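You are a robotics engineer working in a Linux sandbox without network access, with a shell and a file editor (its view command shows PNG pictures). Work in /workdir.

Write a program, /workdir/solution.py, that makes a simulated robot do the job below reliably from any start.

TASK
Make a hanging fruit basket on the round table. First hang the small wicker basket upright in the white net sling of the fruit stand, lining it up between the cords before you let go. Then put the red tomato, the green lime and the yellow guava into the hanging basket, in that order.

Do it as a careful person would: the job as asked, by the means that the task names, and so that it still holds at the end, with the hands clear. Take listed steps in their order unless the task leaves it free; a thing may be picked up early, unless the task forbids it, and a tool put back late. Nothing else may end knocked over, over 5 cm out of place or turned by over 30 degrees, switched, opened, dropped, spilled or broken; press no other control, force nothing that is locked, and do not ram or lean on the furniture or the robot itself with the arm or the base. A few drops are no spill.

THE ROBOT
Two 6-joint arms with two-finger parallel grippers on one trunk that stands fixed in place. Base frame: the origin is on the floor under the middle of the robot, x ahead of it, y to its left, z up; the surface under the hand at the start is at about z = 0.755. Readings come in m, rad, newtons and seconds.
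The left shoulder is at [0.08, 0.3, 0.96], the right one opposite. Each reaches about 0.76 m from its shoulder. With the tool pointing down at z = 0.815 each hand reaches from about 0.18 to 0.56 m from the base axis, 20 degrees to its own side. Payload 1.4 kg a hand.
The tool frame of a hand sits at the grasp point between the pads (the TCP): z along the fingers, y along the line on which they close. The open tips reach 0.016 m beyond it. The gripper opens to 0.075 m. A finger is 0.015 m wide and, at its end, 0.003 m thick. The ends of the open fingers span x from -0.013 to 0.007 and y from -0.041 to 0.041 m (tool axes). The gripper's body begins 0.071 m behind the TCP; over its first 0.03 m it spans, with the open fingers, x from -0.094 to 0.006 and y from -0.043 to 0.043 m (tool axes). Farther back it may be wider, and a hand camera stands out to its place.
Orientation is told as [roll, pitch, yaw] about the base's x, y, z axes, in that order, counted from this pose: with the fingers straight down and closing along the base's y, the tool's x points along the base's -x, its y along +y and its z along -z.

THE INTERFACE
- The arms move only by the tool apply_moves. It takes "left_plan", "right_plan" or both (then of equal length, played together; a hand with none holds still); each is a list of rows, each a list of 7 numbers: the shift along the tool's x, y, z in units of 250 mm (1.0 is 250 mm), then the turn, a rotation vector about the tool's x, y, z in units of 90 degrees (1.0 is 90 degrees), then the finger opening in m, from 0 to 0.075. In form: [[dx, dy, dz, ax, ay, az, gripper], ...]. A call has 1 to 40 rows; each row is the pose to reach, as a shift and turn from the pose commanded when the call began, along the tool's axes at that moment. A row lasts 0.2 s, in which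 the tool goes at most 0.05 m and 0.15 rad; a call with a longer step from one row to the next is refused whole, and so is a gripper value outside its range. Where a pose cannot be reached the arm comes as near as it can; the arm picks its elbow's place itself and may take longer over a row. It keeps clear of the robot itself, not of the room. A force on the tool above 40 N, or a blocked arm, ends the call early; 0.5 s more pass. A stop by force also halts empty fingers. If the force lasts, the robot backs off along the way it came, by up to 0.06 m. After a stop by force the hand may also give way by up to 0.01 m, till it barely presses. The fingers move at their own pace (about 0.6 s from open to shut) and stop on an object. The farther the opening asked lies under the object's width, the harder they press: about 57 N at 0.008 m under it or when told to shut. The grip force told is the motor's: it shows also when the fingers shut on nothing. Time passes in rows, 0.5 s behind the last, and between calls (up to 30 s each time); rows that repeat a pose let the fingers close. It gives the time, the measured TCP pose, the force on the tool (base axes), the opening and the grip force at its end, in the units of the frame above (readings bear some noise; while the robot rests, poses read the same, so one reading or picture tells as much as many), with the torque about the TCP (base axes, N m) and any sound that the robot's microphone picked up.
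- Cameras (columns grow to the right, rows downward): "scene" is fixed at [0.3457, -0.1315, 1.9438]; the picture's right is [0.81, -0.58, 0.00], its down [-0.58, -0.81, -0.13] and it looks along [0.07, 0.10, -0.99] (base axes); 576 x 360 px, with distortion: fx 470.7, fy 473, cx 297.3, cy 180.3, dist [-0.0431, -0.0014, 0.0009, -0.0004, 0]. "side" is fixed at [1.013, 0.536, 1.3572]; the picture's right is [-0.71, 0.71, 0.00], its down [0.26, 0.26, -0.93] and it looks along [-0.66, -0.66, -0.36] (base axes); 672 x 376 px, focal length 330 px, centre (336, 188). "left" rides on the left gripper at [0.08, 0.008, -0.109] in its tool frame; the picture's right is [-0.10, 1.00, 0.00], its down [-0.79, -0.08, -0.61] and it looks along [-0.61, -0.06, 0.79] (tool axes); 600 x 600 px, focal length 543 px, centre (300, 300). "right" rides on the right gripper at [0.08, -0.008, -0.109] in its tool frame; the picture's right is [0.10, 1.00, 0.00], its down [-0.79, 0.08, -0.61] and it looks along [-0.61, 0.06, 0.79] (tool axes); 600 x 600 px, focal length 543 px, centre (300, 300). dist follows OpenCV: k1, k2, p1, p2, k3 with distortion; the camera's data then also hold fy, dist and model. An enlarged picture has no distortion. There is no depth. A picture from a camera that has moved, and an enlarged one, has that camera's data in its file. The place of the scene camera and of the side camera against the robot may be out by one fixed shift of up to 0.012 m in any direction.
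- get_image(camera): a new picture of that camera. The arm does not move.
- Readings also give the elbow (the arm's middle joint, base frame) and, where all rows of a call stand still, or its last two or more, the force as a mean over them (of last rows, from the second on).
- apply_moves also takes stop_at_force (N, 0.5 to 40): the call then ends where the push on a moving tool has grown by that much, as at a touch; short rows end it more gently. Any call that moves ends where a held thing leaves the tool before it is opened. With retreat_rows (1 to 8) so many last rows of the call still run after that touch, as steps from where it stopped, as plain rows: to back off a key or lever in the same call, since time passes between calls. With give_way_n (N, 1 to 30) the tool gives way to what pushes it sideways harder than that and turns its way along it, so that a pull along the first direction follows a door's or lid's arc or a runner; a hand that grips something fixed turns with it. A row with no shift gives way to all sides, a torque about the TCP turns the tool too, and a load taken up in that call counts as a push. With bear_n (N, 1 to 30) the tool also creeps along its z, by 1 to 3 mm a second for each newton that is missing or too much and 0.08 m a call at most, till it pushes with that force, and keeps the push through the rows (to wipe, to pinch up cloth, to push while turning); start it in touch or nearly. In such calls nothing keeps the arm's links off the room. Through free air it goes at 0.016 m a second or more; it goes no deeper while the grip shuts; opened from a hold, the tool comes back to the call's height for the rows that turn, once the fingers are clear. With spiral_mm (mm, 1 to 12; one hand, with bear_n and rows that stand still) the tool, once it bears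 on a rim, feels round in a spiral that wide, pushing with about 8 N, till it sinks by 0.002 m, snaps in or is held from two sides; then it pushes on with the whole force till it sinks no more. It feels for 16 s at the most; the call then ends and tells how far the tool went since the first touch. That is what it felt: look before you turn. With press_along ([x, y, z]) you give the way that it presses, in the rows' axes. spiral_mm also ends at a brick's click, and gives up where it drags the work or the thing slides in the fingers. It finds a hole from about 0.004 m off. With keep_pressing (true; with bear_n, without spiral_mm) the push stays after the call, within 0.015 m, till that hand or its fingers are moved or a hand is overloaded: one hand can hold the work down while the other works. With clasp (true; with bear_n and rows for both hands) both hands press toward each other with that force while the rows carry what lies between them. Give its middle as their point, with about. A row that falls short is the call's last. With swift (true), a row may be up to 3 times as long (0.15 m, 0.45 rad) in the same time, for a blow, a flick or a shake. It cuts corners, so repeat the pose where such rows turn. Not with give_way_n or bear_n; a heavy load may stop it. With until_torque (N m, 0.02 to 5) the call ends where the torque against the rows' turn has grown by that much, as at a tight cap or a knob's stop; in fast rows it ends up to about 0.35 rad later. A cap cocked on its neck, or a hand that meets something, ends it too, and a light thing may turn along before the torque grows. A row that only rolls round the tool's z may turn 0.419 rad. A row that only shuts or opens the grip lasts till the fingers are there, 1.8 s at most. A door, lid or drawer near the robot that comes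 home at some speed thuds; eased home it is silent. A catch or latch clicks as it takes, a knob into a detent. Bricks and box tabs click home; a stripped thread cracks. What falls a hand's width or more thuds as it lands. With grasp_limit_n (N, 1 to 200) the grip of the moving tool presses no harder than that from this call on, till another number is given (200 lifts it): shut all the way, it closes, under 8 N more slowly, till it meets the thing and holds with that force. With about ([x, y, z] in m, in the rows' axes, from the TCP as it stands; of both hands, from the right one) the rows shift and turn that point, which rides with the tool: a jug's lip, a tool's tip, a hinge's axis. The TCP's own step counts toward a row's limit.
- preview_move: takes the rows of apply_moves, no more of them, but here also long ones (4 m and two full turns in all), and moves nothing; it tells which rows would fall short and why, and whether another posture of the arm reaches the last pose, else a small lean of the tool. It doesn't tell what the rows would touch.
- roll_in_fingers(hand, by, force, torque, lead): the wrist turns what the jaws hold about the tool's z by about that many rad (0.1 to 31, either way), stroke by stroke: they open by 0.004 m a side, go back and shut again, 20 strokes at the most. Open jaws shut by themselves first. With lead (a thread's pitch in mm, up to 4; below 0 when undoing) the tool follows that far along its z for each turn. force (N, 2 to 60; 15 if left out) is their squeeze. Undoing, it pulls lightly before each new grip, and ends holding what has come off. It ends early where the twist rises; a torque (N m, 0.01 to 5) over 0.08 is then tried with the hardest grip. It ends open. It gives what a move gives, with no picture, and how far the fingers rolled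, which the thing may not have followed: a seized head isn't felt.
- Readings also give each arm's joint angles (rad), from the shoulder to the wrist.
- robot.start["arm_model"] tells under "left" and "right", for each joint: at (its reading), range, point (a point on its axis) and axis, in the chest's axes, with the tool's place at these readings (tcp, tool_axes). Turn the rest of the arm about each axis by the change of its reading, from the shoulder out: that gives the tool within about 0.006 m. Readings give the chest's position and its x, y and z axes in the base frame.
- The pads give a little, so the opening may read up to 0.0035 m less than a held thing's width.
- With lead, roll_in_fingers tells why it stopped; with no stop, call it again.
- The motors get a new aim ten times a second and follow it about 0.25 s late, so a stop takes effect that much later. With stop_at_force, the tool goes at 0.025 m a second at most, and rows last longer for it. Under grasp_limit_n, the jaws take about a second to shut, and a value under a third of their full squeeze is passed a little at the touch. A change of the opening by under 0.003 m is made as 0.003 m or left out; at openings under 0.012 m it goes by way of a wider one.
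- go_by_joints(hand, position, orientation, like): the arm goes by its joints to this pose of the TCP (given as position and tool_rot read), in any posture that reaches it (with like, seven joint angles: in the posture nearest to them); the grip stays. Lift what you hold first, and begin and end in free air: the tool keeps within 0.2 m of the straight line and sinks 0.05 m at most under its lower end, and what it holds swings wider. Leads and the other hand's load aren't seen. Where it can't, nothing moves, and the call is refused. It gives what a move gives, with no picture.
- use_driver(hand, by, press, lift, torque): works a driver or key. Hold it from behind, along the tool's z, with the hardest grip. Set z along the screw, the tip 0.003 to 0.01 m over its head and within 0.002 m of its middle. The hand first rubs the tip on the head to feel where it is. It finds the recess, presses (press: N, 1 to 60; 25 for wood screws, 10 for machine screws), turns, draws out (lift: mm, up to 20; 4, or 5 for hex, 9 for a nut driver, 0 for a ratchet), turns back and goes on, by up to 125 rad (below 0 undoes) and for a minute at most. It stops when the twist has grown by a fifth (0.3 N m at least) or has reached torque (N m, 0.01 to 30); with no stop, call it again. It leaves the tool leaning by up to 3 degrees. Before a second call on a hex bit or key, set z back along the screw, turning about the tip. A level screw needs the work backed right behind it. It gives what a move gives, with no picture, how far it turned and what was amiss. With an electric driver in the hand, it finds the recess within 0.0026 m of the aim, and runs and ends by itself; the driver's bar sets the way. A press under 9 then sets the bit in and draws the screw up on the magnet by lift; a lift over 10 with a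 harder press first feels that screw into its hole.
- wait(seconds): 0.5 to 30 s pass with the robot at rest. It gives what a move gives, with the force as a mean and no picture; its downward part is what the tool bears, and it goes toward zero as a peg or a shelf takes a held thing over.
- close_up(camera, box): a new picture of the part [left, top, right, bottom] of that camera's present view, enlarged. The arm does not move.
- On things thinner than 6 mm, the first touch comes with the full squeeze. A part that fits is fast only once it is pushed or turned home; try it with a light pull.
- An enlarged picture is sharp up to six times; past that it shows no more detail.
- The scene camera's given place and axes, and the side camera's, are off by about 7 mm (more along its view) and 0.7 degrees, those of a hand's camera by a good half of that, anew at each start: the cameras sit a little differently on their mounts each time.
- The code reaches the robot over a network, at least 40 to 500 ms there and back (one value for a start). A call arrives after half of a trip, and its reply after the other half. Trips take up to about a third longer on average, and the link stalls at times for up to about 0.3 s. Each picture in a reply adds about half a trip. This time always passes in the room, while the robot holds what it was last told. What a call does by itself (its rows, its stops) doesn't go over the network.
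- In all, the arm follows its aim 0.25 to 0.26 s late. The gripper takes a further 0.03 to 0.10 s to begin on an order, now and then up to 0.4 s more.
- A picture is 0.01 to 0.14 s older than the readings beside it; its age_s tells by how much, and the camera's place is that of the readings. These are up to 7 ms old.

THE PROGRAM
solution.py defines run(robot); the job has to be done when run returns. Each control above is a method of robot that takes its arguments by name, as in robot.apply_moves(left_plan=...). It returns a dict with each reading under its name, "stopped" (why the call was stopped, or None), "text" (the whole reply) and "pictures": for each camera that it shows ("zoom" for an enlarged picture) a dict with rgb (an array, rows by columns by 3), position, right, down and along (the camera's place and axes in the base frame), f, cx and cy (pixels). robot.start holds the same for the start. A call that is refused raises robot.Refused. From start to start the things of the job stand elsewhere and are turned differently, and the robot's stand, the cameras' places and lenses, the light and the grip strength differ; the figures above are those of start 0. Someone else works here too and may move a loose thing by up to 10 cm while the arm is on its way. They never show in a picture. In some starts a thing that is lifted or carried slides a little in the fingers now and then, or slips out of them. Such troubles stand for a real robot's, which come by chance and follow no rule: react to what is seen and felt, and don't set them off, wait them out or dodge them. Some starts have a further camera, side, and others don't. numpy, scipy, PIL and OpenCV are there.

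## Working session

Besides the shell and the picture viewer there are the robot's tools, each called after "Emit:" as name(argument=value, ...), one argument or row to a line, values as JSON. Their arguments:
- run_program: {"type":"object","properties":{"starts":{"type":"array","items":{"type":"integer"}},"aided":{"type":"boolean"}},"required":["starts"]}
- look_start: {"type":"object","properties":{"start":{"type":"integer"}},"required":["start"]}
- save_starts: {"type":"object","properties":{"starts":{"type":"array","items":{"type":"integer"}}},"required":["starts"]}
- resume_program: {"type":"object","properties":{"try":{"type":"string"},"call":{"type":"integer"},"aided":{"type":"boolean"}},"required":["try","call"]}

Start 0 reads:
t: 0.0
left_position: [0.3978, 0.3013, 0.8857]
left_tool_rot: [0.002, -0.004, -0.002]
left_wrist_force: [0.8, 0.3, 1.7]
left_moment: [0.03, -0.03, -0.01]
left_opening: 0.075
left_gripper_force: 0.0
left_joint angles: [-0.002, 0.466, 0.0, 1.625, 1.047, 1.573, -0.003]
left_elbow: [0.199, 0.3, 1.1958]
right_position: [0.3986, -0.3002, 0.8846]
right_tool_rot: [-0.007, -0.005, 0.009]
right_wrist_force: [-0.6, -0.5, -0.5]
right_moment: [0.01, -0.01, -0.01]
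right_opening: 0.075
right_gripper_force: 0.0
right_joint angles: [0.003, 0.468, 0.0, 1.628, 1.04, 1.578, -0.005]
right_elbow: [0.199, -0.299, 1.1961]
chest position: [0.0001, -0.0001, 0.9599]
chest axes: [[1.0, 0.0, 0.0], [0.0, 1.0, 0.0], [0.0, 0.0, 1.0]]
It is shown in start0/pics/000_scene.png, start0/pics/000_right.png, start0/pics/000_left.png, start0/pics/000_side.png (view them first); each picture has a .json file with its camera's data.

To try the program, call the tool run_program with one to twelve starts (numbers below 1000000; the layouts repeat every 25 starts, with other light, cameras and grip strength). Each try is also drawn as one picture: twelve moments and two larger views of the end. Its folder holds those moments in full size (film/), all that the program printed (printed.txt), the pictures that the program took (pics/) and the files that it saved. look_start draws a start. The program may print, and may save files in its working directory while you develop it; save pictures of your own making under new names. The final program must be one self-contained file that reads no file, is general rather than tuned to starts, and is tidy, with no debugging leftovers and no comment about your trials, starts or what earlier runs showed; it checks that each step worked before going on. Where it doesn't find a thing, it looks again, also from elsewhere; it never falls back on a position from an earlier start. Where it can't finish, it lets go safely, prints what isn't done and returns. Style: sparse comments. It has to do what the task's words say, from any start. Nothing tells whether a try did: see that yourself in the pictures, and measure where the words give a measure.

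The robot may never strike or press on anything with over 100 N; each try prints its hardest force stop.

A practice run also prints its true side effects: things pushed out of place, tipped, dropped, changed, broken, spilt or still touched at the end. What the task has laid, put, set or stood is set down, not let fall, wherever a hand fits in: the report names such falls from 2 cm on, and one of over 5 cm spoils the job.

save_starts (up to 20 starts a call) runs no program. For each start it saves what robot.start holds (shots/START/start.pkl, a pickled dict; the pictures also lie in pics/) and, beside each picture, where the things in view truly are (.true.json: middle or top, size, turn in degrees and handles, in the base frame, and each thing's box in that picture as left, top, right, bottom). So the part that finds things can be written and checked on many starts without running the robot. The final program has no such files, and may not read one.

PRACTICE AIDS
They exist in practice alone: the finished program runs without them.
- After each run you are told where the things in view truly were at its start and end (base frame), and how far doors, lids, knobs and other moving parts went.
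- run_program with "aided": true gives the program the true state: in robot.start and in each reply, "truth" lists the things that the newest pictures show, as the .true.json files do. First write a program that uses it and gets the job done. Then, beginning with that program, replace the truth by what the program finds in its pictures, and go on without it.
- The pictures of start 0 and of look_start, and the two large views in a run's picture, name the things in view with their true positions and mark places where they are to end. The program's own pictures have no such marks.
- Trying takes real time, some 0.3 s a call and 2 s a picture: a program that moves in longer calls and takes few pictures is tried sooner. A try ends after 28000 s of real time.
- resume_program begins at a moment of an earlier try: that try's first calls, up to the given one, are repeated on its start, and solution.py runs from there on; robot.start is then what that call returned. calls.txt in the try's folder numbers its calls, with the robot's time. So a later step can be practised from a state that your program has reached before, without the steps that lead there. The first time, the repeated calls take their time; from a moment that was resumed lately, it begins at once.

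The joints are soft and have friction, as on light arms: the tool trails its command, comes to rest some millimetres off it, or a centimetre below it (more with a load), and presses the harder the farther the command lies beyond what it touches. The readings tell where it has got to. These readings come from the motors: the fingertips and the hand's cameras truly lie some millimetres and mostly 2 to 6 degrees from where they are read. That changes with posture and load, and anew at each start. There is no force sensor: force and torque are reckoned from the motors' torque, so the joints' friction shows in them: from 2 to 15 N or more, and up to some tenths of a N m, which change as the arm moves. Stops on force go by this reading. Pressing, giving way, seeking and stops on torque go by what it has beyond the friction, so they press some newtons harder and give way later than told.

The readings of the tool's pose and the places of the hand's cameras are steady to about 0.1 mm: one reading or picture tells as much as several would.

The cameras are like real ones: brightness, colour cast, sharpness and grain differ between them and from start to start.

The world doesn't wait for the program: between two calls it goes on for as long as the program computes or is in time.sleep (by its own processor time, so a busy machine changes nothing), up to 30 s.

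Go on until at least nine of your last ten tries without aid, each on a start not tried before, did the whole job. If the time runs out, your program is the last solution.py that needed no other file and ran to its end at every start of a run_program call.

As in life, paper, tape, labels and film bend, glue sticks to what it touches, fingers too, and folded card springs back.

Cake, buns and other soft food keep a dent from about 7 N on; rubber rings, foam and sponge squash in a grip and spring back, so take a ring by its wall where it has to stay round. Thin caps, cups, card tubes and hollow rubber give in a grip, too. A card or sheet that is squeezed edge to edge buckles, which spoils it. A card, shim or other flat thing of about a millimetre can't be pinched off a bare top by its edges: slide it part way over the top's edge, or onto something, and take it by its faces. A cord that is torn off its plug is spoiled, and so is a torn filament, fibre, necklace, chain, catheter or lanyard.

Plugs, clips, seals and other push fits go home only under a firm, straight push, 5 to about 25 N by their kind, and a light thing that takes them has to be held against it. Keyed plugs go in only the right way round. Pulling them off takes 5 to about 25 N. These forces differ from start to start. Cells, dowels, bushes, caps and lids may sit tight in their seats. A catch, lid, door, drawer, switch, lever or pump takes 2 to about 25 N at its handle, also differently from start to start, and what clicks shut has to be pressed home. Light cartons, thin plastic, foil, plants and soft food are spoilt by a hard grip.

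```bash
cd /workdir; ls -laR . | head -50; cat start0/pics/*.json; nproc; free -g; python3 -V; pip list 2>/dev/null
```

```text
.:
total 16
drwxr-xr-x  4 agent agent 4096 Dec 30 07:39 .
drwxr-xr-x 22 root  root  4096 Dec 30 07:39 ..
drwxr-xr-x  2 agent agent 4096 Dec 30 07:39 pics
drwxr-xr-x  3 agent agent 4096 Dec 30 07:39 start0

./pics:
total 8
drwxr-xr-x 2 agent agent 4096 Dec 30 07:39 .
drwxr-xr-x 4 agent agent 4096 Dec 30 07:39 ..

./start0:
total 12
drwxr-xr-x 3 agent agent 4096 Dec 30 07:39 .
drwxr-xr-x 4 agent agent 4096 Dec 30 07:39 ..
drwxr-xr-x 2 agent agent 4096 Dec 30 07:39 pics

./start0/pics:
total 1820
drwxr-xr-x 2 agent agent   4096 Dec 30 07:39 .
drwxr-xr-x 3 agent agent   4096 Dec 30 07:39 ..
-rw-r--r-- 1 agent agent    195 Jan  1  1970 000_left.json
-rw-r--r-- 1 agent agent 512535 Jan  1  1970 000_left.png
-rw-r--r-- 1 agent agent    198 Jan  1  1970 000_right.json
-rw-r--r-- 1 agent agent 481968 Jan  1  1970 000_right.png
-rw-r--r-- 1 agent agent    279 Jan  1  1970 000_scene.json
-rw-r--r-- 1 agent agent 357642 Jan  1  1970 000_scene.png
-rw-r--r-- 1 agent agent    194 Jan  1  1970 000_side.json
-rw-r--r-- 1 agent agent 478377 Jan  1  1970 000_side.png
{"position": [0.3171, 0.3091, 0.9948], "right": [0.1, 0.995, 0.0023], "down": [0.7846, -0.0804, 0.6148], "along": [0.6119, -0.0596, -0.7886], "f": 543.0, "cx": 300.0, "cy": 300.0, "age_s": 0.043}{"position": [0.3181, -0.3074, 0.9933], "right": [-0.1065, 0.9942, -0.0085], "down": [0.7825, 0.089, 0.6162], "along": [0.6134, 0.0589, -0.7876], "f": 543.0, "cx": 300.0, "cy": 300.0, "age_s": 0.03}{"position": [0.3457, -0.1315, 1.9438], "right": [0.8137, -0.5813, 0.0], "down": [-0.5765, -0.8069, -0.1287], "along": [0.0748, 0.1047, -0.9917], "f": 470.7, "cx": 297.3, "cy": 180.3, "fy": 473.0, "dist": [-0.0431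, -0.0014, 0.0009, -0.0004, 0], "model": "radial", "age_s": 0.033}{"position": [1.013, 0.536, 1.3572], "right": [-0.7079, 0.7063, 0.0], "down": [0.255, 0.2556, -0.9326], "along": [-0.6587, -0.6601, -0.361], "f": 329.6, "cx": 336.0, "cy": 188.0, "age_s": 0.032}2
               total        used        free      shared  buff/cache   available
Mem:               3           0           3           0           0           3
Swap:              0           0           0
Python 3.13.15
```

View /workdir/start0/pics/000_scene.png

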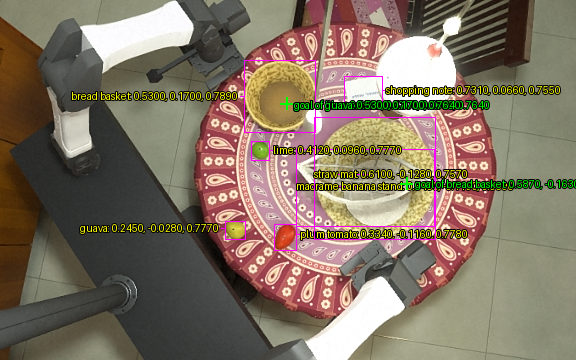

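View /workdir/start0/pics/000_side.png

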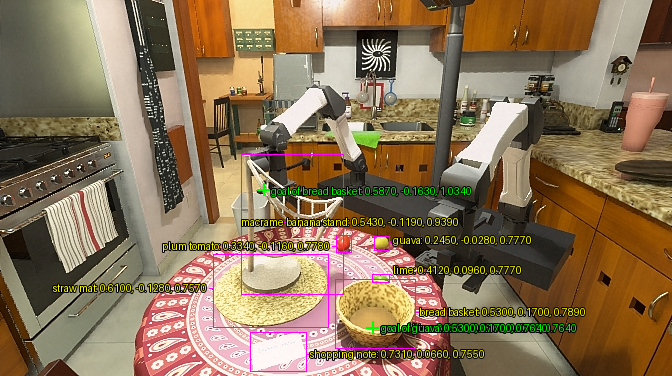

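View /workdir/start0/pics/000_left.png

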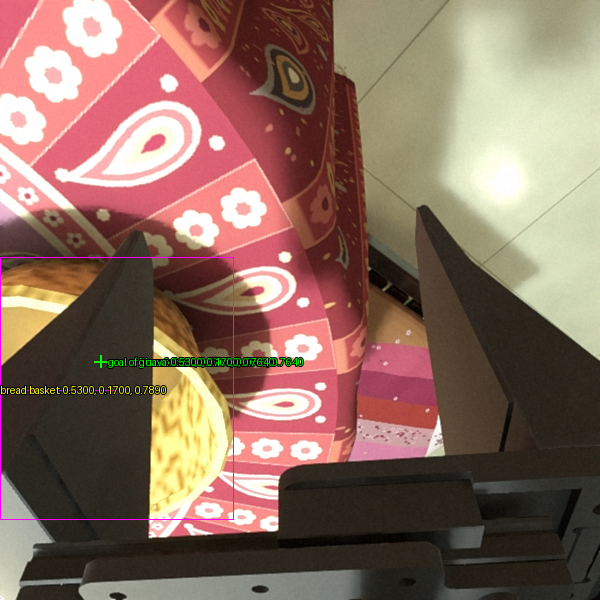

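View /workdir/start0/pics/000_right.png

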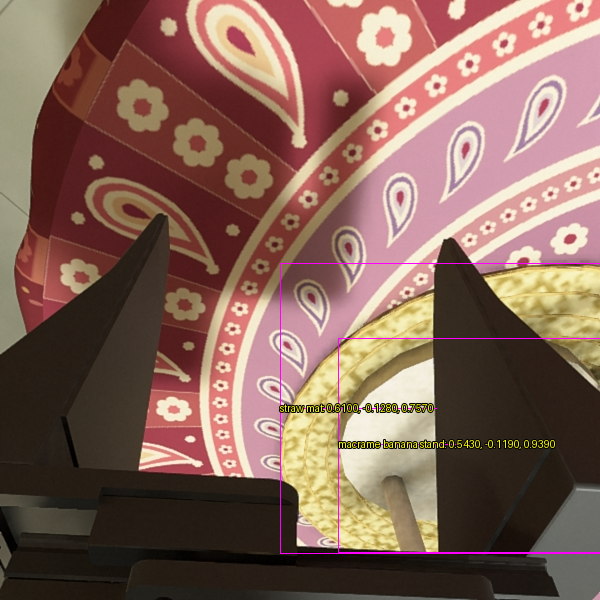

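Emit:
save_starts(
  starts=[0,1,2,3,4,5,6,7,8,9,10,11,12,13,14,15,16,17,18,19],
)

```text
shots/0: start.pkl, pics/000_scene.true.json, pics/000_right.true.json, pics/000_left.true.json, pics/000_side.true.json
shots/1: start.pkl, pics/000_scene.true.json, pics/000_right.true.json, pics/000_left.true.json, pics/000_side.true.json
shots/2: start.pkl, pics/000_scene.true.json, pics/000_right.true.json, pics/000_left.true.json, pics/000_side.true.json
shots/3: start.pkl, pics/000_scene.true.json, pics/000_right.true.json, pics/000_left.true.json, pics/000_side.true.json
shots/4: start.pkl, pics/000_scene.true.json, pics/000_right.true.json, pics/000_left.true.json, pics/000_side.true.json
shots/5: start.pkl, pics/000_scene.true.json, pics/000_right.true.json, pics/000_left.true.json, pics/000_side.true.json
shots/6: start.pkl, pics/000_scene.true.json, pics/000_right.true.json, pics/000_left.true.json, pics/000_side.true.json
shots/7: start.pkl, pics/000_scene.true.json, pics/000_right.true.json, pics/000_left.true.json, pics/000_side.true.json
shots/8: start.pkl, pics/000_scene.true.json, pics/000_right.true.json, pics/000_left.true.json, pics/000_side.true.json
shots/9: start.pkl, pics/000_scene.true.json, pics/000_right.true.json, pics/000_left.true.json, pics/000_side.true.json
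shots/10: start.pkl, pics/000_scene.true.json, pics/000_right.true.json, pics/000_left.true.json, pics/000_side.true.json
shots/11: start.pkl, pics/000_scene.true.json, pics/000_right.true.json, pics/000_left.true.json, pics/000_side.true.json
shots/12: start.pkl, pics/000_scene.true.json, pics/000_right.true.json, pics/000_left.true.json, pics/000_side.true.json
shots/13: start.pkl, pics/000_scene.true.json, pics/000_right.true.json, pics/000_left.true.json, pics/000_side.true.json
shots/14: start.pkl, pics/000_scene.true.json, pics/000_right.true.json, pics/000_left.true.json, pics/000_side.true.json
shots/15: start.pkl, pics/000_scene.true.json, pics/000_right.true.json, pics/000_left.true.json, pics/000_side.true.json
shots/16: start.pkl, pics/000_scene.true.json, pics/000_right.true.json, pics/000_left.true.json, pics/000_side.true.json
shots/17: start.pkl, pics/000_scene.true.json, pics/000_right.true.json, pics/000_left.true.json, pics/000_side.true.json
shots/18: start.pkl, pics/000_scene.true.json, pics/000_right.true.json, pics/000_left.true.json, pics/000_side.true.json
shots/19: start.pkl, pics/000_scene.true.json, pics/000_right.true.json, pics/000_left.true.json, pics/000_side.true.json
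```

```bash
cd /workdir; ls -R shots | head -40; ls pics | head; python3 -c "
import numpy, scipy, cv2, PIL; print(numpy.__version__, scipy.__version__, cv2.__version__, PIL.__version__)"; python3 -c "import matplotlib" ; python3 -c "import sklearn"; python3 -c "import torch"; which gcc g++
```

```text
shots:
0
1
10
11
12
13
14
15
16
17
18
19
2
3
4
5
6
7
8
9

shots/0:
pics
start.pkl

shots/0/pics:
000_left.json
000_left.png
000_left.true.json
000_right.json
000_right.png
000_right.true.json
000_scene.json
000_scene.png
000_scene.true.json
000_side.json
000_side.png
000_side.true.json

2.3.5 1.16.1 4.12.0 12.3.0Traceback (most recent call last):
  File "<string>", line 1, in <module>
    import matplotlib
ModuleNotFoundError: No module named 'matplotlib'
Traceback (most recent call last):
  File "<string>", line 1, in <module>
    import sklearn
ModuleNotFoundError: No module named 'sklearn'
Traceback (most recent call last):
  File "<string>", line 1, in <module>
    import torch
ModuleNotFoundError: No module named 'torch'
which: no gcc in (/usr/local/sbin:/usr/local/bin:/usr/sbin:/usr/bin:/sbin:/bin)
which: no g++ in (/usr/local/sbin:/usr/local/bin:/usr/sbin:/usr/bin:/sbin:/bin)
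```

Emit:
save_starts(
  starts=[20,21,22,23,24,25,26,27,28,29,30,31,32,33,34,35,36,37,38,39],
)

```text
shots/20: start.pkl, pics/000_scene.true.json, pics/000_right.true.json, pics/000_left.true.json, pics/000_side.true.json
shots/21: start.pkl, pics/000_scene.true.json, pics/000_right.true.json, pics/000_left.true.json, pics/000_side.true.json
shots/22: start.pkl, pics/000_scene.true.json, pics/000_right.true.json, pics/000_left.true.json, pics/000_side.true.json
shots/23: start.pkl, pics/000_scene.true.json, pics/000_right.true.json, pics/000_left.true.json, pics/000_side.true.json
shots/24: start.pkl, pics/000_scene.true.json, pics/000_right.true.json, pics/000_left.true.json, pics/000_side.true.json
shots/25: start.pkl, pics/000_scene.true.json, pics/000_right.true.json, pics/000_left.true.json, pics/000_side.true.json
shots/26: start.pkl, pics/000_scene.true.json, pics/000_right.true.json, pics/000_left.true.json, pics/000_side.true.json
shots/27: start.pkl, pics/000_scene.true.json, pics/000_right.true.json, pics/000_left.true.json, pics/000_side.true.json
shots/28: start.pkl, pics/000_scene.true.json, pics/000_right.true.json, pics/000_left.true.json, pics/000_side.true.json
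shots/29: start.pkl, pics/000_scene.true.json, pics/000_right.true.json, pics/000_left.true.json, pics/000_side.true.json
shots/30: start.pkl, pics/000_scene.true.json, pics/000_right.true.json, pics/000_left.true.json, pics/000_side.true.json
shots/31: start.pkl, pics/000_scene.true.json, pics/000_right.true.json, pics/000_left.true.json, pics/000_side.true.json
shots/32: start.pkl, pics/000_scene.true.json, pics/000_right.true.json, pics/000_left.true.json, pics/000_side.true.json
shots/33: start.pkl, pics/000_scene.true.json, pics/000_right.true.json, pics/000_left.true.json, pics/000_side.true.json
shots/34: start.pkl, pics/000_scene.true.json, pics/000_right.true.json, pics/000_left.true.json, pics/000_side.true.json
shots/35: start.pkl, pics/000_scene.true.json, pics/000_right.true.json, pics/000_left.true.json, pics/000_side.true.json
shots/36: start.pkl, pics/000_scene.true.json, pics/000_right.true.json, pics/000_left.true.json, pics/000_side.true.json
shots/37: start.pkl, pics/000_scene.true.json, pics/000_right.true.json, pics/000_left.true.json, pics/000_side.true.json
shots/38: start.pkl, pics/000_scene.true.json, pics/000_right.true.json, pics/000_left.true.json, pics/000_side.true.json
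shots/39: start.pkl, pics/000_scene.true.json, pics/000_right.true.json, pics/000_left.true.json, pics/000_side.true.json
```

```bash
cd /workdir; cat shots/0/pics/000_scene.true.json; echo; cat shots/0/pics/000_side.true.json; echo; python3 -c "
import pickle
s=pickle.load(open('shots/0/start.pkl','rb'))
for k,v in s.items():
    if k=='pictures':
        for c,p in v.items(): print(c,{a:(b if a!='rgb' else b.shape) for a,b in p.items()})
    else: print(k,repr(v))
"
```

```text
{"time_s": 0.0, "things": [{"name": "bread basket", "centre": [0.53, 0.17, 0.789], "size": [0.176, 0.167, 0.067], "yaw": -48.0, "tilt": 0, "foot_top_z": [0.755, 0.822], "box": [244, 60, 315, 132]}, {"name": "macrame banana stand", "centre": [0.543, -0.119, 0.939], "size": [0.294, 0.17, 0.36], "yaw": 135.0, "tilt": 0, "foot_top_z": [0.759, 1.119], "box": [296, 149, 434, 226]}, {"name": "plum tomato", "centre": [0.334, -0.116, 0.778], "size": [0.072, 0.048, 0.046], "yaw": 18.0, "tilt": 0, "foot_top_z": [0.755, 0.801], "box": [274, 224, 296, 250]}, {"name": "lime", "centre": [0.412, 0.096, 0.777], "size": [0.048, 0.045, 0.044], "yaw": 79.0, "tilt": 0, "foot_top_z": [0.755, 0.799], "box": [251, 141, 269, 160]}, {"name": "guava", "centre": [0.245, -0.028, 0.777], "size": [0.052, 0.046, 0.045], "yaw": -75.0, "tilt": 0, "foot_top_z": [0.755, 0.8], "box": [225, 221, 245, 239]}, {"name": "straw mat", "centre": [0.61, -0.128, 0.757], "size": [0.31, 0.31, 0.004], "yaw": 135.0, "tilt": 0, "foot_top_z": [0.755, 0.759], "box": [314, 117, 435, 239]}, {"name": "shopping note", "centre": [0.731, 0.066, 0.755], "corners": [[0.666, 0.058, 0.755], [0.766, 0.011, 0.756], [0.796, 0.075, 0.755], [0.696, 0.121, 0.755]], "top_z": 0.756, "own_corners": [[0.796, 0.075, 0.755], [0.696, 0.121, 0.755], [0.666, 0.058, 0.755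], [0.766, 0.011, 0.756]], "lies_open": 1.0, "box": [344, 76, 382, 107]}]}
{"time_s": 0.0, "things": [{"name": "bread basket", "centre": [0.53, 0.17, 0.789], "size": [0.176, 0.167, 0.067], "yaw": -48.0, "tilt": 0, "foot_top_z": [0.755, 0.822], "box": [335, 279, 415, 348]}, {"name": "macrame banana stand", "centre": [0.543, -0.119, 0.939], "size": [0.294, 0.17, 0.36], "yaw": 135.0, "tilt": 0, "foot_top_z": [0.759, 1.119], "box": [241, 154, 343, 294]}, {"name": "plum tomato", "centre": [0.334, -0.116, 0.778], "size": [0.072, 0.048, 0.046], "yaw": 18.0, "tilt": 0, "foot_top_z": [0.755, 0.801], "box": [336, 235, 351, 252]}, {"name": "lime", "centre": [0.412, 0.096, 0.777], "size": [0.048, 0.045, 0.044], "yaw": 79.0, "tilt": 0, "foot_top_z": [0.755, 0.799], "box": [372, 274, 389, 282]}, {"name": "guava", "centre": [0.245, -0.028, 0.777], "size": [0.052, 0.046, 0.045], "yaw": -75.0, "tilt": 0, "foot_top_z": [0.755, 0.8], "box": [374, 236, 389, 250]}, {"name": "straw mat", "centre": [0.61, -0.128, 0.757], "size": [0.31, 0.31, 0.004], "yaw": 135.0, "tilt": 0, "foot_top_z": [0.755, 0.759], "box": [213, 254, 328, 327]}, {"name": "shopping note", "centre": [0.731, 0.066, 0.755], "corners": [[0.666, 0.058, 0.755], [0.766, 0.011, 0.756], [0.796, 0.075, 0.755], [0.696, 0.121, 0.755]], "top_z": 0.756, "own_corners": [[0.796, 0.075, 0.755], [0.696, 0.121, 0.755], [0.666, 0.058, 0.755], [0.766, 0.011, 0.756]], "lies_open": 1.0, "box": [250, 332, 306, 371]}]}
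stopped None
text 't: 0.0\nleft_position: [0.3978, 0.3013, 0.8857]\nleft_tool_rot: [0.002, -0.004, -0.002]\nleft_wrist_force: [0.8, 0.3, 1.7]\nleft_moment: [0.03, -0.03, -0.01]\nleft_opening: 0.075\nleft_gripper_force: 0.0\nleft_joint angles: [-0.002, 0.466, 0.0, 1.625, 1.047, 1.573, -0.003]\nleft_elbow: [0.199, 0.3, 1.1958]\nright_position: [0.3986, -0.3002, 0.8846]\nright_tool_rot: [-0.007, -0.005, 0.009]\nright_wrist_force: [-0.6, -0.5, -0.5]\nright_moment: [0.01, -0.01, -0.01]\nright_opening: 0.075\nright_gripper_force: 0.0\nright_joint angles: [0.003, 0.468, 0.0, 1.628, 1.04, 1.578, -0.005]\nright_elbow: [0.199, -0.299, 1.1961]\nchest position: [0.0001, -0.0001, 0.9599]\nchest axes: [[1.0, 0.0, 0.0], [0.0, 1.0, 0.0], [0.0, 0.0, 1.0]]'
t 0.0
left_position [0.3978, 0.3013, 0.8857]
left_tool_rot [0.002, -0.004, -0.002]
left_wrist_force [0.8, 0.3, 1.7]
left_moment [0.03, -0.03, -0.01]
left_opening 0.075
left_gripper_force 0.0
left_joint angles [-0.002, 0.466, 0.0, 1.625, 1.047, 1.573, -0.003]
left_elbow [0.199, 0.3, 1.1958]
right_position [0.3986, -0.3002, 0.8846]
right_tool_rot [-0.007, -0.005, 0.009]
right_wrist_force [-0.6, -0.5, -0.5]
right_moment [0.01, -0.01, -0.01]
right_opening 0.075
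right_gripper_force 0.0
right_joint angles [0.003, 0.468, 0.0, 1.628, 1.04, 1.578, -0.005]
right_elbow [0.199, -0.299, 1.1961]
chest position [0.0001, -0.0001, 0.9599]
chest axes [[1.0, 0.0, 0.0], [0.0, 1.0, 0.0], [0.0, 0.0, 1.0]]
scene {'position': array([ 0.3457, -0.1315,  1.9438]), 'right': array([ 0.8137, -0.5813,  0.    ]), 'down': array([-0.5765, -0.8069, -0.1287]), 'along': array([ 0.0748,  0.1047, -0.9917]), 'f': 470.7, 'cx': 297.3, 'cy': 180.3, 'fy': 473.0, 'dist': array([-0.0431, -0.0014,  0.0009, -0.0004,  0.    ]), 'model': 'radial', 'age_s': 0.033, 'rgb': (360, 576, 3)}
right {'position': array([ 0.3181, -0.3074,  0.9933]), 'right': array([-0.1065,  0.9942, -0.0085]), 'down': array([0.7825, 0.089 , 0.6162]), 'along': array([ 0.6134,  0.0589, -0.7876]), 'f': 543.0, 'cx': 300.0, 'cy': 300.0, 'age_s': 0.03, 'rgb': (600, 600, 3)}
left {'position': array([0.3171, 0.3091, 0.9948]), 'right': array([0.1   , 0.995 , 0.0023]), 'down': array([ 0.7846, -0.0804,  0.6148]), 'along': array([ 0.6119, -0.0596, -0.7886]), 'f': 543.0, 'cx': 300.0, 'cy': 300.0, 'age_s': 0.043, 'rgb': (600, 600, 3)}
side {'position': array([1.013 , 0.536 , 1.3572]), 'right': array([-0.7079,  0.7063,  0.    ]), 'down': array([ 0.255 ,  0.2556, -0.9326]), 'along': array([-0.6587, -0.6601, -0.361 ]), 'f': 329.6, 'cx': 336.0, 'cy': 188.0, 'age_s': 0.032, 'rgb': (376, 672, 3)}
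arm_model {'left': {'at': [-0.00192, 0.46565, 0.0, 1.6256, 1.04667, 1.57341, -0.00349], 'range': [[-2.58309, 3.01942], [-1.53589, 2.05949], [0.0, 0.0], [0.03491, 3.05433], [-1.53589, 1.53589], [0.03491, 3.10669], [-2.05949, 2.05949]], 'point': [[0.06, 0.3, -0.0409], [0.08, 0.3, 0.0], [0.08, 0.3, 0.0], [0.1985, 0.3002, 0.2359], [0.4409, 0.3007, 0.1661], [0.4807, 0.3008, 0.0923], [0.4413, 0.3008, 0.0568]], 'axis': [[0.0, 0.0, -1.0], [-0.0019, 1.0, 0.0], [0.0, 0.0, 0.0], [-0.0019, 1.0, 0.0], [-0.0019, 1.0, 0.0], [1.0, 0.0019, 0.0036], [-0.0036, -0.0026, 1.0]], 'slides': [False, False, False, False, False, False, False], 'tcp': [0.3978, 0.3012, -0.0743], 'tool_axes': [[-1.0, 0.0016, -0.0036], [0.0016, 1.0, 0.0026], [0.0036, 0.0026, -1.0]]}, 'right': {'at': [0.00367, 0.46722, 0.0, 1.62752, 1.04074, 1.57778, -0.00593], 'range': [[-2.58309, 3.01942], [-1.53589, 2.05949], [0.0, 0.0], [0.03491, 3.05433], [-1.53589, 1.53589], [0.03491, 3.10669], [-2.05949, 2.05949]], 'point': [[0.06, -0.3, -0.0409], [0.08, -0.2999, 0.0], [0.08, -0.2999, 0.0], [0.1989, -0.2995, 0.2357], [0.4411, -0.2986, 0.1651], [0.481, -0.2984, 0.0913], [0.4417, -0.2988, 0.0558]], 'axis': [[0.0, 0.0, 1.0], [-0.0037, 1.0, 0.0], [0.0, 0.0, 0.0], [-0.0037, 1.0, 0.0], [-0.0037, 1.0, 0.0], [-1.0, -0.0037, -0.0061], [0.0061, -0.007, -1.0]], 'slides': [False, False, False, False, False, False, False], 'tcp': [0.3985, -0.3002, -0.0755], 'tool_axes': [[-0.9999, -0.0096, -0.0061], [-0.0095, 0.9999, -0.0071], [0.0061, -0.007, -1.0]]}}
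```

```bash
cd /workdir; cat > tbl.py <<'E'
import json,pickle,glob,numpy as np,sys
for s in range(40):
    st=pickle.load(open(f'shots/{s}/start.pkl','rb'))
    T={}
    for f in glob.glob(f'shots/{s}/pics/*.true.json'):
        for t in json.load(open(f))['things']: T[t['name']]=t
    print(s,list(st['pictures']),'scene',st['pictures']['scene']['position'],st['pictures']['scene']['f'],st['left_position'])
    print('   ',' | '.join(f"{n[:7]} {t['centre']} {t.get('size','') if s<3 or n[:3] in('mac','bre') else ''} {t.get('yaw')}" for n,t in T.items() if n[:3] not in ('sho','str')), [n for n in T if n[:3] not in ('mac','bre','plu','lim','gua')])
E
python3 tbl.py
python3 -c "
from PIL import Image
for k in range(2):
    W=Image.new('RGB',(576*3,360*4))
    for i in range(12):
        W.paste(Image.open(f'shots/{k*12+i}/pics/000_scene.png'),(576*(i%3),360*(i//3)))
    W.save(f'/tmp/m{k}.png')
"
```

```text
0 ['scene', 'right', 'left', 'side'] scene [ 0.3457 -0.1315  1.9438] 470.7 [0.3978, 0.3013, 0.8857]
    bread b [0.53, 0.17, 0.789] [0.176, 0.167, 0.067] -48.0 | macrame [0.543, -0.119, 0.939] [0.294, 0.17, 0.36] 135.0 | plum to [0.334, -0.116, 0.778] [0.072, 0.048, 0.046] 18.0 | lime [0.412, 0.096, 0.777] [0.048, 0.045, 0.044] 79.0 | guava [0.245, -0.028, 0.777] [0.052, 0.046, 0.045] -75.0 ['straw mat', 'shopping note']
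1 ['scene', 'right', 'left', 'side'] scene [ 0.1743 -0.169   1.9143] 356.6 [0.3977, 0.2993, 0.8854]
    bread b [0.54, 0.249, 0.789] [0.176, 0.167, 0.067] -64.0 | macrame [0.578, -0.083, 0.939] [0.294, 0.17, 0.36] 135.0 | plum to [0.304, -0.095, 0.778] [0.072, 0.048, 0.046] 58.0 | lime [0.395, 0.022, 0.777] [0.048, 0.045, 0.044] 34.0 | guava [0.322, 0.062, 0.777] [0.052, 0.046, 0.045] -129.0 ['straw mat', 'shopping note']
2 ['scene', 'right', 'left', 'side'] scene [ 0.3363 -0.2722  1.899 ] 471.5 [0.3957, 0.3015, 0.8873]
    bread b [0.556, 0.224, 0.789] [0.176, 0.167, 0.067] -129.0 | macrame [0.578, -0.083, 0.939] [0.294, 0.17, 0.36] 135.0 | plum to [0.288, 0.018, 0.778] [0.072, 0.048, 0.046] 102.0 | lime [0.463, 0.105, 0.777] [0.048, 0.045, 0.044] -89.0 | guava [0.38, 0.069, 0.777] [0.052, 0.046, 0.045] 65.0 ['straw mat', 'shopping note']
3 ['scene', 'right', 'left', 'side'] scene [ 0.2664 -0.2121  1.9147] 412.2 [0.396, 0.2992, 0.886]
    bread b [0.53, 0.243, 0.789] [0.176, 0.167, 0.067] -36.0 | macrame [0.578, -0.083, 0.939] [0.294, 0.17, 0.36] 135.0 | plum to [0.327, -0.093, 0.778]  25.0 | lime [0.443, 0.08, 0.777]  -140.0 | guava [0.3, 0.033, 0.777]  113.0 ['straw mat', 'shopping note']
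4 ['scene', 'right', 'left', 'side'] scene [ 0.3615 -0.3871  1.8748] 471.5 [0.3972, 0.3013, 0.885]
    bread b [0.566, 0.127, 0.789] [0.176, 0.167, 0.067] 135.0 | macrame [0.578, -0.154, 0.939] [0.294, 0.17, 0.36] 135.0 | plum to [0.38, -0.179, 0.778]  116.0 | lime [0.455, 0.018, 0.777]  -172.0 | guava [0.291, -0.061, 0.777]  68.0 ['straw mat']
5 ['scene', 'right', 'left', 'side'] scene [ 0.5505 -0.0263  1.9222] 361.7 [0.3994, 0.3001, 0.886]
    bread b [0.457, 0.209, 0.789] [0.176, 0.167, 0.067] 133.0 | macrame [0.543, -0.119, 0.939] [0.294, 0.17, 0.36] 135.0 | plum to [0.268, -0.066, 0.778]  -56.0 | lime [0.372, 0.079, 0.777]  -30.0 | guava [0.421, 0.032, 0.777]  40.0 ['straw mat', 'shopping note']
6 ['scene', 'right', 'left', 'side'] scene [ 0.3369 -0.2188  1.9012] 471.5 [0.3982, 0.2998, 0.8856]
    bread b [0.528, 0.25, 0.789] [0.176, 0.167, 0.067] 139.0 | macrame [0.543, -0.048, 0.939] [0.294, 0.17, 0.36] 135.0 | plum to [0.268, 0.046, 0.778]  -40.0 | lime [0.344, 0.095, 0.777]  -163.0 | guava [0.442, 0.129, 0.777]  -148.0 ['straw mat', 'shopping note']
7 ['scene', 'right', 'left', 'side'] scene [ 0.3907 -0.3283  1.8809] 471.5 [0.3971, 0.3025, 0.8863]
    bread b [0.454, 0.236, 0.789] [0.176, 0.167, 0.067] 52.0 | macrame [0.507, -0.083, 0.939] [0.294, 0.17, 0.36] 135.0 | plum to [0.255, -0.019, 0.778]  88.0 | lime [0.338, 0.143, 0.777]  83.0 | guava [0.363, 0.06, 0.777]  -119.0 ['straw mat', 'shopping note']
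8 ['scene', 'right', 'left', 'side'] scene [0.116  0.1126 1.8935] 310.3 [0.3977, 0.3024, 0.8912]
    bread b [0.545, 0.161, 0.789] [0.176, 0.167, 0.067] -41.0 | macrame [0.543, -0.119, 0.939] [0.294, 0.17, 0.36] 135.0 | plum to [0.231, -0.065, 0.778]  -86.0 | lime [0.421, 0.079, 0.777]  7.0 | guava [0.355, 0.018, 0.777]  -100.0 ['straw mat', 'shopping note']
9 ['scene', 'right', 'left', 'side'] scene [ 0.1976 -0.0212  1.9173] 318.9 [0.399, 0.2997, 0.8854]
    bread b [0.538, 0.25, 0.789] [0.176, 0.167, 0.067] 140.0 | macrame [0.578, -0.083, 0.939] [0.294, 0.17, 0.36] 135.0 | plum to [0.293, -0.031, 0.778]  -133.0 | lime [0.411, 0.156, 0.777]  -100.0 | guava [0.368, 0.084, 0.777]  8.0 ['straw mat', 'shopping note']
10 ['scene', 'right', 'left', 'side'] scene [ 0.316  -0.1699  1.9503] 471.5 [0.3985, 0.2996, 0.8851]
    bread b [0.528, 0.259, 0.789] [0.176, 0.167, 0.067] 123.0 | macrame [0.543, -0.048, 0.939] [0.294, 0.17, 0.36] 135.0 | plum to [0.226, -0.006, 0.778]  -65.0 | lime [0.407, 0.143, 0.777]  -58.0 | guava [0.301, 0.107, 0.777]  132.0 ['straw mat', 'shopping note']
11 ['scene', 'right', 'left', 'side'] scene [ 0.2299 -0.0593  1.8961] 332.5 [0.3972, 0.3001, 0.8853]
    bread b [0.624, 0.167, 0.789] [0.176, 0.167, 0.067] 44.0 | macrame [0.614, -0.119, 0.939] [0.294, 0.17, 0.36] 135.0 | plum to [0.373, -0.081, 0.778]  -36.0 | lime [0.474, 0.046, 0.777]  -141.0 | guava [0.352, 0.013, 0.777]  142.0 ['straw mat']
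12 ['scene', 'right', 'left', 'side'] scene [0.182  0.0541 1.9045] 342.6 [0.3987, 0.3018, 0.8848]
    bread b [0.506, 0.181, 0.789] [0.176, 0.167, 0.067] -43.0 | macrame [0.543, -0.119, 0.939] [0.294, 0.17, 0.36] 135.0 | plum to [0.303, -0.138, 0.778]  96.0 | lime [0.355, 0.089, 0.777]  -136.0 | guava [0.44, 0.062, 0.777]  129.0 ['straw mat', 'shopping note']
13 ['scene', 'right', 'left', 'side'] scene [0.1616 0.022  1.9154] 298.2 [0.3965, 0.2991, 0.8852]
    bread b [0.566, 0.198, 0.789] [0.176, 0.167, 0.067] 135.0 | macrame [0.578, -0.083, 0.939] [0.294, 0.17, 0.36] 135.0 | plum to [0.373, 0.036, 0.778]  -40.0 | lime [0.442, 0.09, 0.777]  38.0 | guava [0.255, -0.008, 0.777]  38.0 ['straw mat', 'shopping note']
14 ['scene', 'right', 'left', 'side'] scene [0.1629 0.1149 1.8749] 327.5 [0.3993, 0.3002, 0.8853]
    bread b [0.563, 0.219, 0.789] [0.176, 0.167, 0.067] 145.0 | macrame [0.578, -0.083, 0.939] [0.294, 0.17, 0.36] 135.0 | plum to [0.34, -0.043, 0.778]  -155.0 | lime [0.378, 0.112, 0.777]  -40.0 | guava [0.429, 0.046, 0.777]  -91.0 ['straw mat', 'shopping note']
15 ['scene', 'right', 'left', 'side'] scene [0.2656 0.1777 1.9283] 452.8 [0.3966, 0.3017, 0.8853]
    bread b [0.558, 0.234, 0.789] [0.176, 0.167, 0.067] 154.0 | macrame [0.578, -0.083, 0.939] [0.294, 0.17, 0.36] 135.0 | plum to [0.358, -0.133, 0.778]  -97.0 | lime [0.45, 0.117, 0.777]  124.0 | guava [0.294, 0.018, 0.777]  47.0 ['straw mat', 'shopping note']
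16 ['scene', 'right', 'left', 'side'] scene [ 0.2556 -0.035   1.9119] 352.5 [0.3969, 0.3, 0.8852]
    bread b [0.566, 0.198, 0.789] [0.176, 0.167, 0.067] 135.0 | macrame [0.578, -0.083, 0.939] [0.294, 0.17, 0.36] 135.0 | plum to [0.359, -0.064, 0.778]  -157.0 | lime [0.456, 0.094, 0.777]  128.0 | guava [0.349, 0.102, 0.777]  -8.0 ['straw mat', 'shopping note']
17 ['scene', 'right', 'left', 'side'] scene [ 0.4018 -0.2912  1.9009] 471.5 [0.3995, 0.2993, 0.8857]
    bread b [0.544, 0.292, 0.789] [0.176, 0.167, 0.067] -136.0 | macrame [0.578, -0.013, 0.939] [0.294, 0.17, 0.36] 135.0 | plum to [0.339, -0.046, 0.778]  -99.0 | lime [0.467, 0.183, 0.777]  -132.0 | guava [0.338, 0.148, 0.777]  -115.0 ['straw mat', 'shopping note']
18 ['scene', 'right', 'left', 'side'] scene [0.215  0.0137 1.9178] 305.4 [0.3975, 0.3, 0.8851]
    bread b [0.566, 0.198, 0.789] [0.176, 0.167, 0.067] 135.0 | macrame [0.578, -0.083, 0.939] [0.294, 0.17, 0.36] 135.0 | plum to [0.276, 0.014, 0.778]  -82.0 | lime [0.37, 0.095, 0.777]  112.0 | guava [0.409, 0.027, 0.777]  133.0 ['straw mat', 'shopping note']
19 ['scene', 'right', 'left', 'side'] scene [0.2148 0.0293 2.0234] 372.0 [0.2549, 0.5965, 0.8862]
    bread b [0.553, 0.297, 0.789] [0.176, 0.167, 0.067] 126.0 | macrame [0.578, -0.013, 0.939] [0.294, 0.17, 0.36] 135.0 | plum to [0.326, 0.005, 0.778]  171.0 | lime [0.45, 0.175, 0.777]  80.0 | guava [0.382, 0.13, 0.777]  -123.0 ['straw mat']
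20 ['scene', 'right', 'left', 'side'] scene [0.1772 0.1292 1.8752] 317.8 [0.398, 0.2997, 0.8856]
    bread b [0.555, 0.155, 0.789] [0.176, 0.167, 0.067] 46.0 | macrame [0.578, -0.154, 0.939] [0.294, 0.17, 0.36] 135.0 | plum to [0.312, -0.117, 0.778]  117.0 | lime [0.474, 0.044, 0.777]  49.0 | guava [0.336, 0.008, 0.777]  -158.0 ['straw mat']
21 ['scene', 'right', 'left', 'side'] scene [ 0.1847 -0.006   1.8954] 329.8 [0.3982, 0.2987, 0.8852]
    bread b [0.581, 0.202, 0.789] [0.176, 0.167, 0.067] 45.0 | macrame [0.578, -0.083, 0.939] [0.294, 0.17, 0.36] 135.0 | plum to [0.351, -0.076, 0.778]  69.0 | lime [0.486, 0.088, 0.777]  55.0 | guava [0.373, 0.042, 0.777]  -124.0 ['straw mat', 'shopping note']
22 ['scene', 'right', 'left', 'side'] scene [ 0.3453 -0.0597  1.9489] 362.6 [0.3973, 0.3009, 0.886]
    bread b [0.6, 0.258, 0.789] [0.176, 0.167, 0.067] 114.0 | macrame [0.614, -0.048, 0.939] [0.294, 0.17, 0.36] 135.0 | plum to [0.384, -0.067, 0.778]  -102.0 | lime [0.427, 0.116, 0.777]  112.0 | guava [0.339, 0.055, 0.777]  -35.0 ['straw mat']
23 ['scene', 'right', 'left', 'side'] scene [ 0.3955 -0.1223  1.953 ] 471.5 [0.3986, 0.3024, 0.885]
    bread b [0.509, 0.236, 0.789] [0.176, 0.167, 0.067] -52.0 | macrame [0.578, -0.083, 0.939] [0.294, 0.17, 0.36] 135.0 | plum to [0.262, -0.047, 0.778]  143.0 | lime [0.395, 0.136, 0.777]  -50.0 | guava [0.408, 0.047, 0.777]  -29.0 ['straw mat', 'shopping note']
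24 ['scene', 'right', 'left', 'side'] scene [0.3852 0.0985 1.9489] 471.5 [0.3985, 0.3004, 0.8855]
    bread b [0.566, 0.221, 0.789] [0.176, 0.167, 0.067] -131.0 | macrame [0.578, -0.083, 0.939] [0.294, 0.17, 0.36] 135.0 | plum to [0.303, -0.07, 0.778]  -93.0 | lime [0.456, 0.098, 0.777]  81.0 | guava [0.36, 0.049, 0.777]  12.0 ['straw mat', 'shopping note']
25 ['scene', 'right', 'left', 'side'] scene [0.2072 0.0773 1.9194] 311.9 [0.3975, 0.2992, 0.886]
    bread b [0.53, 0.17, 0.789] [0.176, 0.167, 0.067] -48.0 | macrame [0.543, -0.119, 0.939] [0.294, 0.17, 0.36] 135.0 | plum to [0.334, -0.116, 0.778]  18.0 | lime [0.412, 0.096, 0.777]  79.0 | guava [0.245, -0.028, 0.777]  -75.0 ['straw mat', 'shopping note']
26 ['scene', 'right', 'left', 'side'] scene [ 0.2397 -0.1111  1.9423] 366.2 [0.3984, 0.2996, 0.8858]
    bread b [0.54, 0.249, 0.789] [0.176, 0.167, 0.067] -64.0 | macrame [0.578, -0.083, 0.939] [0.294, 0.17, 0.36] 135.0 | plum to [0.304, -0.095, 0.778]  58.0 | lime [0.395, 0.022, 0.777]  34.0 | guava [0.322, 0.062, 0.777]  -129.0 ['straw mat', 'shopping note']
27 ['scene', 'right', 'left', 'side'] scene [0.2466 0.1616 1.9093] 423.2 [0.3942, 0.2996, 0.887]
    bread b [0.556, 0.224, 0.789] [0.176, 0.167, 0.067] -129.0 | macrame [0.578, -0.083, 0.939] [0.294, 0.17, 0.36] 135.0 | plum to [0.288, 0.018, 0.778]  102.0 | lime [0.463, 0.105, 0.777]  -89.0 | guava [0.38, 0.069, 0.777]  65.0 ['straw mat', 'shopping note']
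28 ['scene', 'right', 'left', 'side'] scene [ 0.3778 -0.0684  1.9529] 422.4 [0.3964, 0.3014, 0.8858]
    bread b [0.53, 0.243, 0.789] [0.176, 0.167, 0.067] -36.0 | macrame [0.578, -0.083, 0.939] [0.294, 0.17, 0.36] 135.0 | plum to [0.327, -0.093, 0.778]  25.0 | lime [0.443, 0.08, 0.777]  -140.0 | guava [0.3, 0.033, 0.777]  113.0 ['straw mat', 'shopping note']
29 ['scene', 'right', 'left', 'side'] scene [0.1965 0.0029 1.9054] 346.1 [0.3976, 0.3029, 0.8862]
    bread b [0.566, 0.127, 0.789] [0.176, 0.167, 0.067] 135.0 | macrame [0.578, -0.154, 0.939] [0.294, 0.17, 0.36] 135.0 | plum to [0.38, -0.179, 0.778]  116.0 | lime [0.455, 0.018, 0.777]  -172.0 | guava [0.291, -0.061, 0.777]  68.0 ['straw mat']
30 ['scene', 'right', 'left', 'side'] scene [ 0.1857 -0.117   1.9037] 345.9 [0.3998, 0.3004, 0.8864]
    bread b [0.457, 0.209, 0.789] [0.176, 0.167, 0.067] 133.0 | macrame [0.543, -0.119, 0.939] [0.294, 0.17, 0.36] 135.0 | plum to [0.268, -0.066, 0.778]  -56.0 | lime [0.372, 0.079, 0.777]  -30.0 | guava [0.421, 0.032, 0.777]  40.0 ['straw mat', 'shopping note']
31 ['scene', 'right', 'left', 'side'] scene [ 0.1426 -0.1148  1.8771] 339.2 [0.398, 0.3026, 0.8858]
    bread b [0.528, 0.25, 0.789] [0.176, 0.167, 0.067] 139.0 | macrame [0.543, -0.048, 0.939] [0.294, 0.17, 0.36] 135.0 | plum to [0.268, 0.046, 0.778]  -40.0 | lime [0.344, 0.095, 0.777]  -163.0 | guava [0.442, 0.129, 0.777]  -148.0 ['straw mat', 'shopping note']
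32 ['scene', 'right', 'left', 'side'] scene [ 0.2573 -0.141   1.9202] 421.1 [0.3971, 0.2994, 0.886]
    bread b [0.454, 0.236, 0.789] [0.176, 0.167, 0.067] 52.0 | macrame [0.507, -0.083, 0.939] [0.294, 0.17, 0.36] 135.0 | plum to [0.255, -0.019, 0.778]  88.0 | lime [0.338, 0.143, 0.777]  83.0 | guava [0.363, 0.06, 0.777]  -119.0 ['straw mat', 'shopping note']
33 ['scene', 'right', 'left', 'side'] scene [0.091  0.0686 1.8915] 340.4 [0.3974, 0.3023, 0.8913]
    bread b [0.545, 0.161, 0.789] [0.176, 0.167, 0.067] -41.0 | macrame [0.543, -0.119, 0.939] [0.294, 0.17, 0.36] 135.0 | plum to [0.231, -0.065, 0.778]  -86.0 | lime [0.421, 0.079, 0.777]  7.0 | guava [0.355, 0.018, 0.777]  -100.0 ['straw mat', 'shopping note']
34 ['scene', 'right', 'left', 'side'] scene [ 0.4129 -0.2441  1.9267] 471.5 [0.3989, 0.2973, 0.8856]
    bread b [0.538, 0.25, 0.789] [0.176, 0.167, 0.067] 140.0 | macrame [0.578, -0.083, 0.939] [0.294, 0.17, 0.36] 135.0 | plum to [0.293, -0.031, 0.778]  -133.0 | lime [0.411, 0.156, 0.777]  -100.0 | guava [0.368, 0.084, 0.777]  8.0 ['straw mat', 'shopping note']
35 ['scene', 'right', 'left', 'side'] scene [0.1303 0.0114 1.9273] 306.8 [0.3981, 0.3032, 0.885]
    bread b [0.528, 0.259, 0.789] [0.176, 0.167, 0.067] 123.0 | macrame [0.543, -0.048, 0.939] [0.294, 0.17, 0.36] 135.0 | plum to [0.226, -0.006, 0.778]  -65.0 | lime [0.407, 0.143, 0.777]  -58.0 | guava [0.301, 0.107, 0.777]  132.0 ['straw mat', 'shopping note']
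36 ['scene', 'right', 'left', 'side'] scene [ 0.3096 -0.1835  1.9033] 412.9 [0.3976, 0.2996, 0.8849]
    bread b [0.624, 0.167, 0.789] [0.176, 0.167, 0.067] 44.0 | macrame [0.614, -0.119, 0.939] [0.294, 0.17, 0.36] 135.0 | plum to [0.373, -0.081, 0.778]  -36.0 | lime [0.474, 0.046, 0.777]  -141.0 | guava [0.352, 0.013, 0.777]  142.0 ['straw mat']
37 ['scene', 'right', 'left', 'side'] scene [ 0.4058 -0.2649  1.9217] 471.5 [0.3986, 0.302, 0.8849]
    bread b [0.506, 0.181, 0.789] [0.176, 0.167, 0.067] -43.0 | macrame [0.543, -0.119, 0.939] [0.294, 0.17, 0.36] 135.0 | plum to [0.303, -0.138, 0.778]  96.0 | lime [0.355, 0.089, 0.777]  -136.0 | guava [0.44, 0.062, 0.777]  129.0 ['straw mat', 'shopping note']
38 ['scene', 'right', 'left', 'side'] scene [0.3747 0.2661 1.9126] 457.3 [0.3969, 0.3032, 0.8851]
    bread b [0.566, 0.198, 0.789] [0.176, 0.167, 0.067] 135.0 | macrame [0.578, -0.083, 0.939] [0.294, 0.17, 0.36] 135.0 | plum to [0.373, 0.036, 0.778]  -40.0 | lime [0.442, 0.09, 0.777]  38.0 | guava [0.255, -0.008, 0.777]  38.0 ['straw mat', 'shopping note']
39 ['scene', 'right', 'left', 'side'] scene [0.16   0.1261 1.8722] 329.2 [0.3993, 0.3022, 0.8851]
    bread b [0.563, 0.219, 0.789] [0.176, 0.167, 0.067] 145.0 | macrame [0.578, -0.083, 0.939] [0.294, 0.17, 0.36] 135.0 | plum to [0.34, -0.043, 0.778]  -155.0 | lime [0.378, 0.112, 0.777]  -40.0 | guava [0.429, 0.046, 0.777]  -91.0 ['straw mat', 'shopping note']
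```

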